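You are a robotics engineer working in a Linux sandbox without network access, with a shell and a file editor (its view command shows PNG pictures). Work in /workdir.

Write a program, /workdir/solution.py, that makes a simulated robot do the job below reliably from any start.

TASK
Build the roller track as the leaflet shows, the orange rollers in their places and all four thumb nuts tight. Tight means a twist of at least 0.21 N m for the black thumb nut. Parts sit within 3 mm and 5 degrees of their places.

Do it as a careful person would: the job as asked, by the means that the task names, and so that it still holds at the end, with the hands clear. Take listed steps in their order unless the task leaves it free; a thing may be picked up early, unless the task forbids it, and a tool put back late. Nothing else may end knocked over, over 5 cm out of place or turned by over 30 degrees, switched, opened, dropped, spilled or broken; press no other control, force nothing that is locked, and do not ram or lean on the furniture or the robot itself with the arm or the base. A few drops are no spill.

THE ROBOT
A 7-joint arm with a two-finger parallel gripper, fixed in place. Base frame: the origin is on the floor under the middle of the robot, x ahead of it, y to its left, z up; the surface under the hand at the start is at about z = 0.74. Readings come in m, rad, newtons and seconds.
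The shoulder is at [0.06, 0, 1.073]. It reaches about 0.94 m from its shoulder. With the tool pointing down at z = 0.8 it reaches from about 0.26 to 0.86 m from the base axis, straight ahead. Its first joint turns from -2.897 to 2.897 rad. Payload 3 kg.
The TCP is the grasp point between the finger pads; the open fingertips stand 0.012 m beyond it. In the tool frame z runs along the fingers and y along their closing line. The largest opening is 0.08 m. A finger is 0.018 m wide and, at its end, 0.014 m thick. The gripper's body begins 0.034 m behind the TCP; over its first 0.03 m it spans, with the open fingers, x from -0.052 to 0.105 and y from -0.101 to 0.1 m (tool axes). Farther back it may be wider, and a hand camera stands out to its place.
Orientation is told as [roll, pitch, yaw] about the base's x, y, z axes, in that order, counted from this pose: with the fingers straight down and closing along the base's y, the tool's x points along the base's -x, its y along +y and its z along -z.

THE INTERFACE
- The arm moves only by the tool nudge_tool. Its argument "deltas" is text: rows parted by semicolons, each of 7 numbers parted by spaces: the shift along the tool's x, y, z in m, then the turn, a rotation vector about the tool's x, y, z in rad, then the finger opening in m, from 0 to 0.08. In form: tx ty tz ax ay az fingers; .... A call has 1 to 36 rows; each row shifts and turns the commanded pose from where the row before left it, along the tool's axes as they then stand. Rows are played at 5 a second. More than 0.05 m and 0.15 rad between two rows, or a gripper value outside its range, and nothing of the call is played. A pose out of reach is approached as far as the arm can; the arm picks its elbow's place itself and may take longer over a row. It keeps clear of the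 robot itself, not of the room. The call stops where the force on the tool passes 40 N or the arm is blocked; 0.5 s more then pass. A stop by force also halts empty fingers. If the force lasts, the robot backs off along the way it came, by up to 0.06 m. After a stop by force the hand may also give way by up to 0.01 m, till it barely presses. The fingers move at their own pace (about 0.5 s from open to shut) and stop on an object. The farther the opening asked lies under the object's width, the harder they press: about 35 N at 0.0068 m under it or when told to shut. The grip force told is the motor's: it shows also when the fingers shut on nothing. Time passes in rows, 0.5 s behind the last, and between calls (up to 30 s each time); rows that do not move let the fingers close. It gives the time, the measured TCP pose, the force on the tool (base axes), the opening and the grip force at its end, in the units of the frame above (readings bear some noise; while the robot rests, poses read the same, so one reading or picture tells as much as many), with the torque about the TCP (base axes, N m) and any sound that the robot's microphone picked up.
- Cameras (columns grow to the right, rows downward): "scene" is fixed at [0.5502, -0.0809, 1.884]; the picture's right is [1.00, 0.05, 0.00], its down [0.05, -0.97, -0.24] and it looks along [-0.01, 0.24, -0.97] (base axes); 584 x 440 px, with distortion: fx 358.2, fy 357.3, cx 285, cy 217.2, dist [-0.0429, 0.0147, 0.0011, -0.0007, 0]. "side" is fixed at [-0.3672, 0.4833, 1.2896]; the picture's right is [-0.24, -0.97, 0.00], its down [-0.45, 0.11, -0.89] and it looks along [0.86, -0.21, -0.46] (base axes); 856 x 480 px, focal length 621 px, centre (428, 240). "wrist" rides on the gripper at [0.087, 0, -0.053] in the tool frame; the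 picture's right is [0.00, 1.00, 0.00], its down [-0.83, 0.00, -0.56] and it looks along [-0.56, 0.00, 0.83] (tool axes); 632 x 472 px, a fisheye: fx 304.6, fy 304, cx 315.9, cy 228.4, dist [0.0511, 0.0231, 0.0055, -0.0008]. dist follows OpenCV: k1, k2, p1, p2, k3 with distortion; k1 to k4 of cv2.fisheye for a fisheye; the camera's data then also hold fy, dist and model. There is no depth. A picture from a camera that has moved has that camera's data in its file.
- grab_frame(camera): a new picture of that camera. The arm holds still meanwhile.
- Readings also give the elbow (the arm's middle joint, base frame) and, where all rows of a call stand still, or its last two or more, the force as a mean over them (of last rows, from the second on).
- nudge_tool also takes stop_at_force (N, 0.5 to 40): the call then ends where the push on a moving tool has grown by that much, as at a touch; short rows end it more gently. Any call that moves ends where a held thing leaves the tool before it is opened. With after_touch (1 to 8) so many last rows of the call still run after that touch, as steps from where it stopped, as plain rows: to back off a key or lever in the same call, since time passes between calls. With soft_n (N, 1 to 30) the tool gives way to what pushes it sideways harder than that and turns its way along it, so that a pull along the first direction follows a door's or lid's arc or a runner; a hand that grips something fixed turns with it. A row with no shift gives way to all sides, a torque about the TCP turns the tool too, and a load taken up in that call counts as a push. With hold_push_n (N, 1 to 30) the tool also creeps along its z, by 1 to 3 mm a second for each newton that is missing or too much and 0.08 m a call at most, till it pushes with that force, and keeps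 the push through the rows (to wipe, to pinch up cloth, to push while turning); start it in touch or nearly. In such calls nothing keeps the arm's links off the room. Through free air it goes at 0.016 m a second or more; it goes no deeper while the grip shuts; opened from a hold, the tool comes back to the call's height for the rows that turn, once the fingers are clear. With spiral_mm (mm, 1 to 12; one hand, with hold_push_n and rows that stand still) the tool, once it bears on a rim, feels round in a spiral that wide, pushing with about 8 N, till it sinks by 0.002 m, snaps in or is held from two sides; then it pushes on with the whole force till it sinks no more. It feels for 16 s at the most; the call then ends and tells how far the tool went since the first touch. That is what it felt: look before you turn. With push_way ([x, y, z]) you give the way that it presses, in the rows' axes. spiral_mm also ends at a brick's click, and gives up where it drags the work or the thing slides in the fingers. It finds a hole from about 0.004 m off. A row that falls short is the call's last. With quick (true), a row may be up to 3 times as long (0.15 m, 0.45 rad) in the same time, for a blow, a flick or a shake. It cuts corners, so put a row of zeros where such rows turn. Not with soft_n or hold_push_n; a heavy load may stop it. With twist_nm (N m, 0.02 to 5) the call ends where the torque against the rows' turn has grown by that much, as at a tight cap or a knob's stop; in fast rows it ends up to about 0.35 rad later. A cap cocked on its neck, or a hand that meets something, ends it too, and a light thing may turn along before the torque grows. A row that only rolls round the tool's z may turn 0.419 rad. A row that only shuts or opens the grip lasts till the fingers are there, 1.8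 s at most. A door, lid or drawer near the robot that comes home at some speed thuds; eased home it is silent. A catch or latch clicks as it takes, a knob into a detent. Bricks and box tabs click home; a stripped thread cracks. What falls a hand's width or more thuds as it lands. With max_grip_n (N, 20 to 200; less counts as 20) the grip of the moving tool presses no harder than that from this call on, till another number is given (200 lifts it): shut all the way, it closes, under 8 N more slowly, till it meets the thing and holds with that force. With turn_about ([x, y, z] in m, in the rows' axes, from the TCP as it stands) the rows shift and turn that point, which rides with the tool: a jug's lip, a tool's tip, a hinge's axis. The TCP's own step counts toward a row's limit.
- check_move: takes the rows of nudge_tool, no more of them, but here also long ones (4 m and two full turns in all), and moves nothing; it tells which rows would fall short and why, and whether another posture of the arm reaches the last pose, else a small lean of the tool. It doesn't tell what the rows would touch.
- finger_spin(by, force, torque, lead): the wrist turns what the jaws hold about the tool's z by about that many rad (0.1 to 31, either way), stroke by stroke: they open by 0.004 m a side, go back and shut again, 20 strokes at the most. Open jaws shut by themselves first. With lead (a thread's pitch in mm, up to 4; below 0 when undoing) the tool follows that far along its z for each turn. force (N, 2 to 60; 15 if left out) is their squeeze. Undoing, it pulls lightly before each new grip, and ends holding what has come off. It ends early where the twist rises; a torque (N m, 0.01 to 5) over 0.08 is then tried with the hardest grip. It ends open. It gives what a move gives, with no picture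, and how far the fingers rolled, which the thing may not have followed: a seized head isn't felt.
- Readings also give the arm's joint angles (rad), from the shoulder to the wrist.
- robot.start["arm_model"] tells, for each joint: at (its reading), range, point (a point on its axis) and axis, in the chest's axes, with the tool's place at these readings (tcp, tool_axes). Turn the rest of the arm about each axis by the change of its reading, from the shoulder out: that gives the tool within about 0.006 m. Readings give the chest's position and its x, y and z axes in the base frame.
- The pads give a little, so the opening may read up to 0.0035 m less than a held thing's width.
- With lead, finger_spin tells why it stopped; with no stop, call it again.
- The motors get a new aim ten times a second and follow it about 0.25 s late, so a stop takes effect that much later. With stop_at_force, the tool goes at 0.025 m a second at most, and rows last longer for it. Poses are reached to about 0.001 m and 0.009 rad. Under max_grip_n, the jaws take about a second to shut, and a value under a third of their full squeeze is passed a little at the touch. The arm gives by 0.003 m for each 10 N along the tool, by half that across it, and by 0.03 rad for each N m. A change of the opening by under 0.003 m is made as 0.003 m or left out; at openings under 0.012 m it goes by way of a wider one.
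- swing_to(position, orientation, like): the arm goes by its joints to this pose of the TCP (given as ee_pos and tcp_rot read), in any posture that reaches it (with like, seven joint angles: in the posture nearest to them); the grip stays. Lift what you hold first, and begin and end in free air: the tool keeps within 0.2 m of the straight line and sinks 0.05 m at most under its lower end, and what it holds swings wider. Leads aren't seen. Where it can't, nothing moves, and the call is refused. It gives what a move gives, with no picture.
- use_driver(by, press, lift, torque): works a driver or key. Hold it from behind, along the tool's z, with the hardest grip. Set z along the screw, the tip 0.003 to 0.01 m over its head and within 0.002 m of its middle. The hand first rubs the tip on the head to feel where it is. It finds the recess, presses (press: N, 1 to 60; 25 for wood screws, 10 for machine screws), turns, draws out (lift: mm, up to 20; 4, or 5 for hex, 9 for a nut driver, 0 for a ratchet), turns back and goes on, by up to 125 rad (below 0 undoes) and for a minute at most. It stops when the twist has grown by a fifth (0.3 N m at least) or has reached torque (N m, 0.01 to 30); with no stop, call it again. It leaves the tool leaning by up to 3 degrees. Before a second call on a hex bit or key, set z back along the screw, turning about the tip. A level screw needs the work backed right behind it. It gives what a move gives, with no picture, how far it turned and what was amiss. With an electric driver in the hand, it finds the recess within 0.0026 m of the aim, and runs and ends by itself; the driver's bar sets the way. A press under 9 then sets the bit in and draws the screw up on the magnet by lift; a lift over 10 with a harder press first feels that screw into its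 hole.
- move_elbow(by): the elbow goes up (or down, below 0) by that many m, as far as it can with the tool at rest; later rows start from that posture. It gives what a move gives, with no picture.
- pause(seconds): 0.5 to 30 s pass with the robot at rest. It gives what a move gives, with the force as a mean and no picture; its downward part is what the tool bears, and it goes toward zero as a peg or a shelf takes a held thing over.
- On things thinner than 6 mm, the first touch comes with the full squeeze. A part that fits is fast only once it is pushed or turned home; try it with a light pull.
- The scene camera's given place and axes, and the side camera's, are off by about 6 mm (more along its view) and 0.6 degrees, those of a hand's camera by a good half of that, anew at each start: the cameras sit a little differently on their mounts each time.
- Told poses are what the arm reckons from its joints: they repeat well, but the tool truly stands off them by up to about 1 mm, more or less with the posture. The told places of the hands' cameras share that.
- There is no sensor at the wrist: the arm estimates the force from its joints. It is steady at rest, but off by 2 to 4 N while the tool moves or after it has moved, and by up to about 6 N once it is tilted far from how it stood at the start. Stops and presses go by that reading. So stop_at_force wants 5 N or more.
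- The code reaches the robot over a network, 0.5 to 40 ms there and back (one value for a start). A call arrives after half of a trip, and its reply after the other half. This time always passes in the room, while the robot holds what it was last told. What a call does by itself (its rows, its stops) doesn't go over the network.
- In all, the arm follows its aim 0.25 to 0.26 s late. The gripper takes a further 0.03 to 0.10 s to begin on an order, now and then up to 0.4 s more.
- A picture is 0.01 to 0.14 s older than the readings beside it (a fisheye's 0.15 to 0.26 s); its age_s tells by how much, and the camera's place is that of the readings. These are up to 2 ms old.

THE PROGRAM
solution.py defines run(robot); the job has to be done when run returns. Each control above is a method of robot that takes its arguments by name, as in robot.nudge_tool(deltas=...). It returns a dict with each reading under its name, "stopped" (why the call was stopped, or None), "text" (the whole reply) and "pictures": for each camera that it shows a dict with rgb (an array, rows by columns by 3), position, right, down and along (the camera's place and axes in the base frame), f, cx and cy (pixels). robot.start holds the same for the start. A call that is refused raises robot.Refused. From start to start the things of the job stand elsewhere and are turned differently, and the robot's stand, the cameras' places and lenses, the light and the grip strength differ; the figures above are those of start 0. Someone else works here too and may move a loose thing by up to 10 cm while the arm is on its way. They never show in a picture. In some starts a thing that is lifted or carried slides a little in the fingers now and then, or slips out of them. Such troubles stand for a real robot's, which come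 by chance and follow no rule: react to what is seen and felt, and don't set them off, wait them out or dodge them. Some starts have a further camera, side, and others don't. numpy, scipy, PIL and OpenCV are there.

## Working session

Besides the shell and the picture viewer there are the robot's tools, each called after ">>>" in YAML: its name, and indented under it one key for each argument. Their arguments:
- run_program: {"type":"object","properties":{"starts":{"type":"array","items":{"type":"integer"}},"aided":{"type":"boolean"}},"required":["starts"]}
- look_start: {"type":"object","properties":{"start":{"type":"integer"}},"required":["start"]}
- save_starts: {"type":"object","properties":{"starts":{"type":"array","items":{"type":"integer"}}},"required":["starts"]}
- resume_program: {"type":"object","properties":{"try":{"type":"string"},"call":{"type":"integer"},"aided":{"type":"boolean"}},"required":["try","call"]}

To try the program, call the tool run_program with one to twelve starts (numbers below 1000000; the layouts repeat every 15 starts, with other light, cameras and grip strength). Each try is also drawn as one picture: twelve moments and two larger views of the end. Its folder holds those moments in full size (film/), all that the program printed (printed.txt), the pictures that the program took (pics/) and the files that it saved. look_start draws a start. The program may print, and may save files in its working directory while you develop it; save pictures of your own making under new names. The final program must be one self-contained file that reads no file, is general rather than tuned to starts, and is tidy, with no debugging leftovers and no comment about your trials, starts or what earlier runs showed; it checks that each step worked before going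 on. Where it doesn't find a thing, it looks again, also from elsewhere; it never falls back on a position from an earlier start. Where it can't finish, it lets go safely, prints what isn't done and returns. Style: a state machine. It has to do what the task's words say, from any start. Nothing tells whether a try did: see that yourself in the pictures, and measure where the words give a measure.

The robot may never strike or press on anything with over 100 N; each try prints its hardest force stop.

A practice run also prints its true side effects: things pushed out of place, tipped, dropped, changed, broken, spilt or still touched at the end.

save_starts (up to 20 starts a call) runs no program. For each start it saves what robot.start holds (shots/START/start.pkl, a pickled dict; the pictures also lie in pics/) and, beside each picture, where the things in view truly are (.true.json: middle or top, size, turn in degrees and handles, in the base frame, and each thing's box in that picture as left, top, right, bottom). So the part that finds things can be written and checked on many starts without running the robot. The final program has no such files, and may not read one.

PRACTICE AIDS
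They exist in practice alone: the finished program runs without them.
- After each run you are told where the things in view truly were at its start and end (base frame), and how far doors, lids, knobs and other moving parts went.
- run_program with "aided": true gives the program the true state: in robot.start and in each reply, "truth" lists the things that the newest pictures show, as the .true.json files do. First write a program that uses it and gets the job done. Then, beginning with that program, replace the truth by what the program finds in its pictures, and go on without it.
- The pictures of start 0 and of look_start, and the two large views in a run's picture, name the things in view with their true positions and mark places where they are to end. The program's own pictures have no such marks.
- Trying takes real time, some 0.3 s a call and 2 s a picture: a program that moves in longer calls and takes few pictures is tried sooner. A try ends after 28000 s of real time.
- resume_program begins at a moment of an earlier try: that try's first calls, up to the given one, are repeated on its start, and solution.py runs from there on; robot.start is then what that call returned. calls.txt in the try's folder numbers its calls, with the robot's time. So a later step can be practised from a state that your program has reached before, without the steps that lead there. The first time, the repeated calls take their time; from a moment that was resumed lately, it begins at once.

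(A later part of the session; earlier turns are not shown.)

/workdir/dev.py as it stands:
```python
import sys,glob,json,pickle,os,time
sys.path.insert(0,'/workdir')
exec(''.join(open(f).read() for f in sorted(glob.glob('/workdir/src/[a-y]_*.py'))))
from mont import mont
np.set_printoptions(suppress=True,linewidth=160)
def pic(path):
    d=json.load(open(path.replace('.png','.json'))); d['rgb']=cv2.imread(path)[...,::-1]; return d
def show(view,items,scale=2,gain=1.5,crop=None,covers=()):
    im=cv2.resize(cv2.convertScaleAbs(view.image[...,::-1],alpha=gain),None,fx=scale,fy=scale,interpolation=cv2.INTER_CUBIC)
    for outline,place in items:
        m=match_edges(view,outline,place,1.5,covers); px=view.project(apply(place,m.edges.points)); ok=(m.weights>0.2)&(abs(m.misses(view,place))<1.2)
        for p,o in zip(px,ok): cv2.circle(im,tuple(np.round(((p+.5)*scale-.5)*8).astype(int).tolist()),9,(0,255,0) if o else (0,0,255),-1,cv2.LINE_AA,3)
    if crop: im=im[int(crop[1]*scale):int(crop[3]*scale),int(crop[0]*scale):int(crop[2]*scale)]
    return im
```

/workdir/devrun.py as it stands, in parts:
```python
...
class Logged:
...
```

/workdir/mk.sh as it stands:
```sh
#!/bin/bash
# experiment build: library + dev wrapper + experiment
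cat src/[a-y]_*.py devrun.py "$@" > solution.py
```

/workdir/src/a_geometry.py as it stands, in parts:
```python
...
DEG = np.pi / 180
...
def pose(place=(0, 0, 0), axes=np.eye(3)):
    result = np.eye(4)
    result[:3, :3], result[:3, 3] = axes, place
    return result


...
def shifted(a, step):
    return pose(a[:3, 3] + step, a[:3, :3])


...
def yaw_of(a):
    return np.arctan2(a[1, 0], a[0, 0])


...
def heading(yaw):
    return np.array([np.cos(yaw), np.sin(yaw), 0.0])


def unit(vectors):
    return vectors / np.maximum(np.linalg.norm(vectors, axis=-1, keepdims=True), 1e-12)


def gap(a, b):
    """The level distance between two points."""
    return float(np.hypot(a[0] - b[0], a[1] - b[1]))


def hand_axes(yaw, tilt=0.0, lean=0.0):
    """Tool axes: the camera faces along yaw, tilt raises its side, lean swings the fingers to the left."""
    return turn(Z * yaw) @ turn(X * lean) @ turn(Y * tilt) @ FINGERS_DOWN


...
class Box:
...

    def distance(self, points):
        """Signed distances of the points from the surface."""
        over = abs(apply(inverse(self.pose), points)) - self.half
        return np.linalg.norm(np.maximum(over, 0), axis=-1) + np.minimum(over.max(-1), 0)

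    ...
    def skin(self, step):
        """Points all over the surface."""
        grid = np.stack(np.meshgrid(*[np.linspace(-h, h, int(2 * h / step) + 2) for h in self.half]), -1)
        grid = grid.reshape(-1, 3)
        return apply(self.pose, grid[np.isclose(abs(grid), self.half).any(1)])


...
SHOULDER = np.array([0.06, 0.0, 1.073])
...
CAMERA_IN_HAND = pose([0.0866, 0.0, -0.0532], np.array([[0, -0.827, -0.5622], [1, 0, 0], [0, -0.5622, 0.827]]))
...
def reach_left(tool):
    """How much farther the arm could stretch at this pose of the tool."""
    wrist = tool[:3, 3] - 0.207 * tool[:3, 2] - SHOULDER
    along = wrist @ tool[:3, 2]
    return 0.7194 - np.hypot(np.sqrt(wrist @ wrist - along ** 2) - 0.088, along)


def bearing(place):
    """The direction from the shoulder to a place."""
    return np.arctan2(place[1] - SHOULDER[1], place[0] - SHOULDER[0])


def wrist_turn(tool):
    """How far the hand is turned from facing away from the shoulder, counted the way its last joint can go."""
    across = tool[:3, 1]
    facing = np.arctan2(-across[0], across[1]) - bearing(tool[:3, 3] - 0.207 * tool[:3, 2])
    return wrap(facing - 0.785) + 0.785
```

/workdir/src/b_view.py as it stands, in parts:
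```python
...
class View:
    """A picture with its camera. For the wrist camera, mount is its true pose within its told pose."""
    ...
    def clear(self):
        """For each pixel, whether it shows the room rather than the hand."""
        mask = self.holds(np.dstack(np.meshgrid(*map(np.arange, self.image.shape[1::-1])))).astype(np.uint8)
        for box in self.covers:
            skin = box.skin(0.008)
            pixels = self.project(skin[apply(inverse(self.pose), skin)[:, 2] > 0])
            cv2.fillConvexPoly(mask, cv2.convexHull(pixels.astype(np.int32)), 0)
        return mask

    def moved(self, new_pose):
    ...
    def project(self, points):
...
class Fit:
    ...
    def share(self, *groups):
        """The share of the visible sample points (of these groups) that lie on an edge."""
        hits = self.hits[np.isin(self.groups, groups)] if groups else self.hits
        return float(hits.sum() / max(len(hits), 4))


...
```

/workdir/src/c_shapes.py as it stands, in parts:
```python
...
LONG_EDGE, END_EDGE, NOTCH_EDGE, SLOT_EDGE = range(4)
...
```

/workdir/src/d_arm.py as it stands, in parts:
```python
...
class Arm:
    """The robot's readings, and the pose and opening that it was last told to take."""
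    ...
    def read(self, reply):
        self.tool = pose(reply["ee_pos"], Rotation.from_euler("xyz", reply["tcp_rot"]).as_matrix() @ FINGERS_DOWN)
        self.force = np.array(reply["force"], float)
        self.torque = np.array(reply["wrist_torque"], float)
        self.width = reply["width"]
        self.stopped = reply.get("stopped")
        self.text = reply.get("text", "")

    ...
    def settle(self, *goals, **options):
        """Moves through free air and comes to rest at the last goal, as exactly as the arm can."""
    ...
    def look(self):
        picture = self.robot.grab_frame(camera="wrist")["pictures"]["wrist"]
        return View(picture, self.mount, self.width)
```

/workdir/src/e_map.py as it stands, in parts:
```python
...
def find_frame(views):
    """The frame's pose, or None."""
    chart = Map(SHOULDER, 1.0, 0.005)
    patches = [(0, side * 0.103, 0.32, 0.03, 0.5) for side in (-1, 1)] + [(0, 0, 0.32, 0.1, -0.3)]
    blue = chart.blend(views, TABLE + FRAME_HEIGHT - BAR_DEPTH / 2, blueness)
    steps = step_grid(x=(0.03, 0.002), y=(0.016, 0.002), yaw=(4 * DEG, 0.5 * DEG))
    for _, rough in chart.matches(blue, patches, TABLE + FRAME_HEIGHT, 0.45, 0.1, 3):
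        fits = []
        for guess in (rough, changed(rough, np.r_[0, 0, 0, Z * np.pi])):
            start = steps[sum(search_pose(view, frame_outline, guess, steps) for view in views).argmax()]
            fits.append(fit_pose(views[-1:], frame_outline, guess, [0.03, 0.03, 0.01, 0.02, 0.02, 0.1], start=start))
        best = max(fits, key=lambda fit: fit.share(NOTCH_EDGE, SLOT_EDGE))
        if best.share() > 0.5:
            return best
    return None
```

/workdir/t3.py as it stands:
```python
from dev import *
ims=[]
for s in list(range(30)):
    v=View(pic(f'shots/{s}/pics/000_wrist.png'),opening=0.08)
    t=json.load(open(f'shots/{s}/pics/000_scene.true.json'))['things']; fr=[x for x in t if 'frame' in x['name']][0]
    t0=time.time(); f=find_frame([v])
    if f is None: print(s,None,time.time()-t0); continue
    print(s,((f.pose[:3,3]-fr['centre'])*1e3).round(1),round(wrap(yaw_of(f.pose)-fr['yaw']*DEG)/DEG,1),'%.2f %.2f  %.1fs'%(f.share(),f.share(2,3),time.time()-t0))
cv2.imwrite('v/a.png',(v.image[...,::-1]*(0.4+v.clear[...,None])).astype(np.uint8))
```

View /workdir/v/a.png

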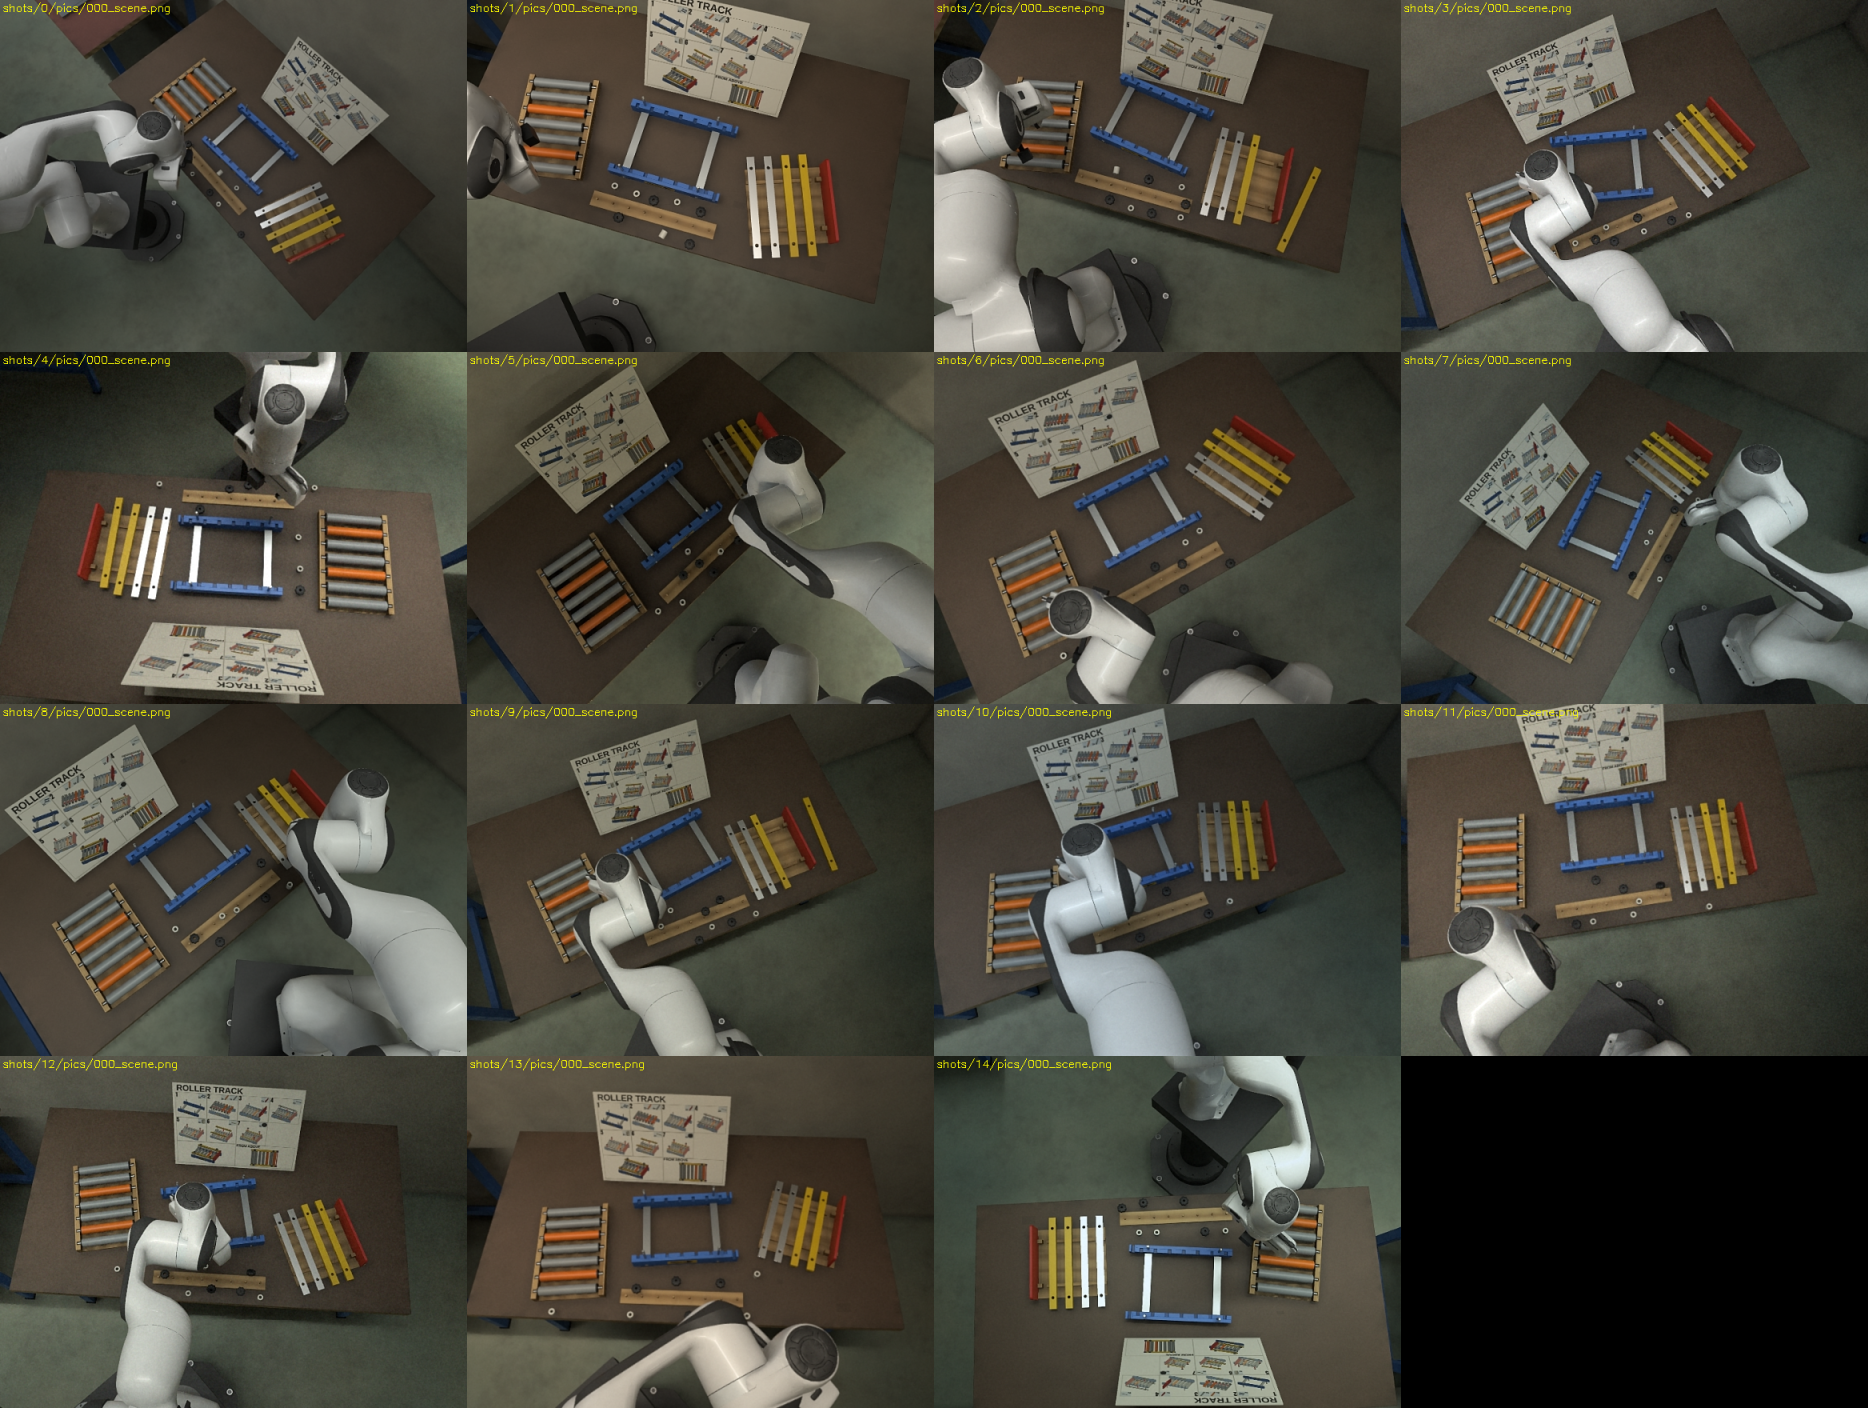

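View /workdir/v/b.png

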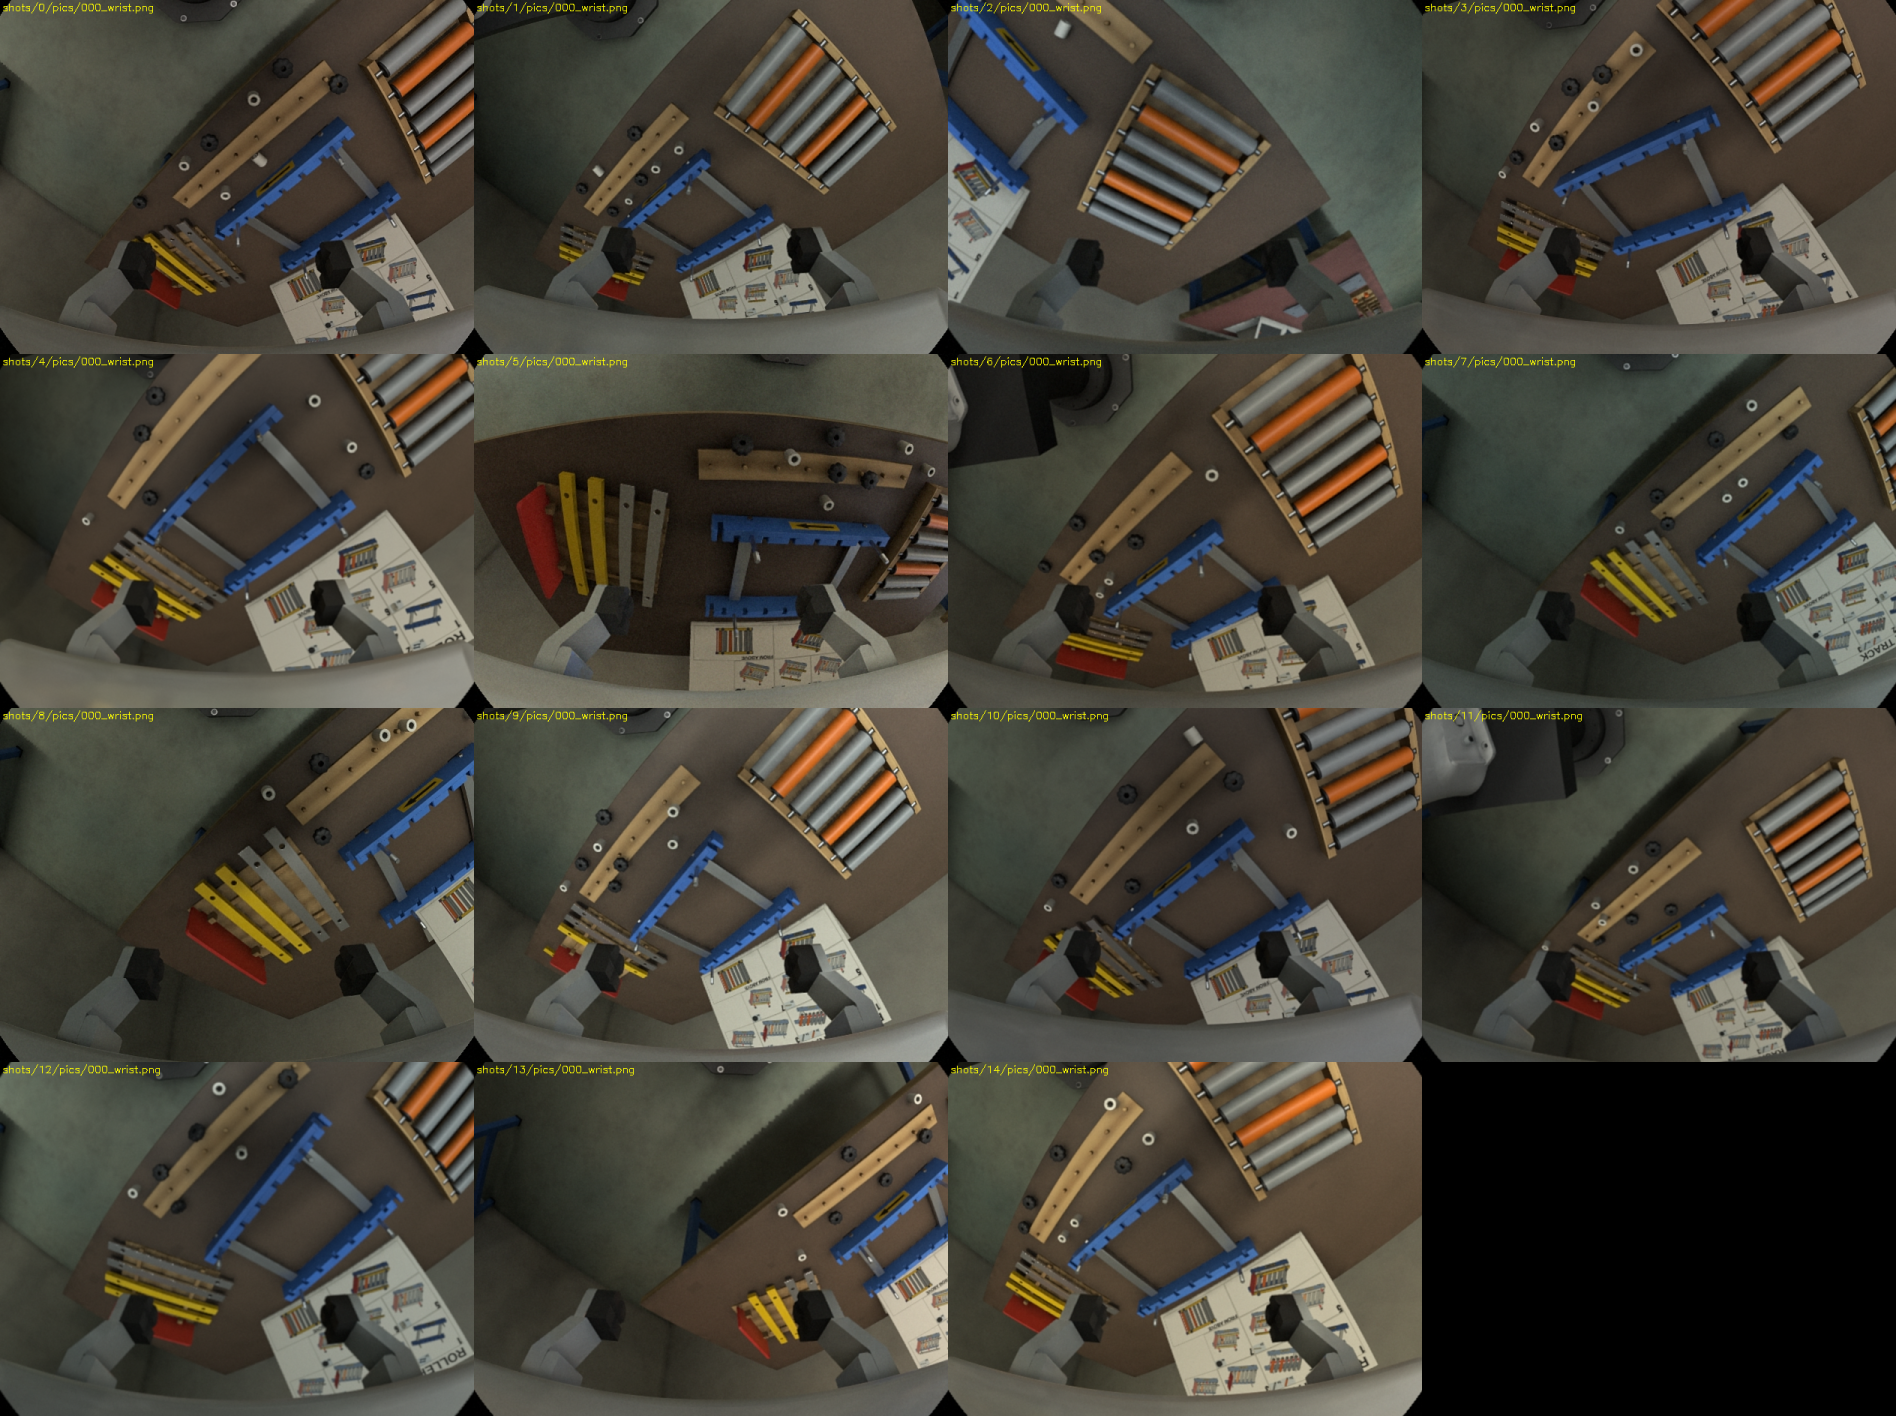

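```bash
cd /workdir && python3 - <<'E'
import re
s=open('src/b_view.py').read()
old=s[s.index("        for box in self.covers:\n            skin"):s.index("        return mask\n")]
new='''        for piece in (piece for box in self.covers for piece in box.slices(0.02)):
            cv2.fillConvexPoly(mask, cv2.convexHull(self.project(piece.skin(0.02)).astype(np.int32)), 0)
'''
s=s.replace(old,new); open('src/b_view.py','w').write(s)
s=open('src/a_geometry.py').read()
s=s.replace('''    def distance(self, points):''','''    def slices(self, most):
        """The box cut across its y into pieces no longer than most."""
        count = int(2 * self.half[1] / most) + 1
        return [Box(self.pose @ pose(Y * self.half[1] * ((2 * k + 1) / count - 1)), self.half / [1, count, 1])
                for k in range(count)]

    def distance(self, points):''')
open('src/a_geometry.py','w').write(s)
s=open('src/e_map.py').read()
s=s.replace("best = max(fits, key=lambda fit: fit.share(NOTCH_EDGE, SLOT_EDGE))","best = max(fits, key=lambda fit: 2 * fit.share() + fit.share(NOTCH_EDGE, SLOT_EDGE))")
open('src/e_map.py','w').write(s)
E
python3 t3.py
```

```text
0 [ 1.9 -0.9 -3.9] 0.8 1.00 1.00  3.8s
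1 [  4.8   0.1 -13.5] -0.6 0.94 0.98  3.6s
2 [ 8.5 -2.  -6.9] 0.2 1.00 1.00  3.5s
3 [ 0.3  0.3 -9.1] -0.0 0.99 1.00  3.6s
4 [  2.5  -2.4 -13.2] 0.5 0.90 1.00  3.6s
5 [-3.4 -0.4 -5.5] 0.4 0.95 1.00  3.6s
6 [-2.7 -6.  -6.1] -0.1 1.00 0.98  3.5s
7 [ 0.8 -2.8 -2.9] -0.8 1.00 1.00  3.6s
8 [-3.5  5.3 -1.3] 0.3 0.99 1.00  3.4s
9 [ 0.2 -5.6 -5.6] 0.0 0.99 1.00  3.5s
10 [ -1.4  -5.3 -12.8] 0.0 0.96 0.94  3.4s
11 [ 1.1 -0.9 -0.2] -0.4 0.99 0.96  3.5s
12 [-1.3  2.3 -3.8] 0.5 0.99 1.00  3.5s
13 [-7.8 -0.7 -4.2] -0.1 1.00 1.00  3.6s
14 [ 0.9  0.9 -8. ] -0.4 0.93 0.98  3.7s
15 [ 2.3  2.9 -2.6] -0.0 0.90 1.00  3.7s
16 [-5.4  0.5 -3.2] -0.4 0.98 0.87  3.5s
17 [-2.8  1.  -8. ] 0.0 0.97 1.00  3.5s
18 [-1.5  4.  -9.2] -0.2 0.99 0.97  3.6s
19 [-2.6  0.6 -3.3] 0.3 0.99 1.00  3.6s
20 [ 2.2 -2.4 -6.7] -0.6 1.00 1.00  3.5s
21 [ 2.5  0.2 -8.6] -0.0 1.00 1.00  3.4s
22 [ -0.2   0.9 -10.8] 0.8 0.99 1.00  3.5s
23 [ 2.9 -4.  -6.8] 0.4 0.94 1.00  3.5s
24 [-7.  -1.4 -3.8] 0.1 1.00 1.00  3.6s
25 [ 3.9 -4.3 -9.1] -0.4 0.99 0.96  3.5s
26 [ 7.5 -1.3 -6.7] -0.6 0.99 1.00  3.5s
27 [-0.2  6.6 -5.8] 0.5 1.00 1.00  3.6s
28 [-1.1  1.4  0.6] 0.2 0.92 0.95  3.4s
29 [-0.7 -2.4 -4.8] -1.4 0.95 1.00  3.4s
```

```bash
cd /workdir && cat > ex/s1.py <<'E'
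def viewpoint(eye, yaw, tilt):
    """The pose of the tool that brings the camera to a place, or as near as the arm reaches."""
    axes = hand_axes(yaw, tilt)
    tool = pose(eye - axes @ CAMERA_IN_HAND[:3, 3], axes)
    while reach_left(tool) < 0.015:
        tool = shifted(tool, -0.01 * heading(bearing(tool[:3, 3])))
    while gap(tool[:3, 3], SHOULDER) < 0.3:
        tool = shifted(tool, 0.01 * heading(bearing(tool[:3, 3])))
    return tool

def run(robot):
    r = Logged(robot); a = Arm(r)
    first = View(robot.start['pictures']['wrist'], opening=a.width)
    f = find_frame([first]); print('frame', f.pose[:3, 3], yaw_of(f.pose))
    mid = f.pose[:3, 3] * [1, 1, 0]
    out = f.pose[:3, 1] * [1, 1, 0]; out = unit(out * np.sign(out @ (mid - SHOULDER)))
    left = np.cross(Z, out); yaw = np.arctan2(out[1], out[0])
    side = 1 if (a.tool[:3, 3] - mid) @ left > 0 else -1
    spots = [(side * s, -0.18, 1.10, 0, 12) for s in (0.38, 0.19, 0, -0.19, -0.38)]
    spots += [(-side * 0.36, -0.04, 1.08, 0, 12), (-side * 0.15, -0.03, 1.02, side * 90, 10), (0, -0.12, 1.0, 0, 10), (side * 0.15, -0.03, 1.02, -side * 90, 10), (side * 0.36, -0.04, 1.08, 0, 12)]
    for s, o, z, t, tilt in spots:
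        g = viewpoint(mid + s * left + o * out + Z * z, yaw + t * DEG, tilt * DEG)
        print('turn', wrist_turn(g), 'reach', reach_left(g))
        ok = a.settle(g); a.look()
E
./mk.sh ex/s1.py
```

```text
(no output)
```

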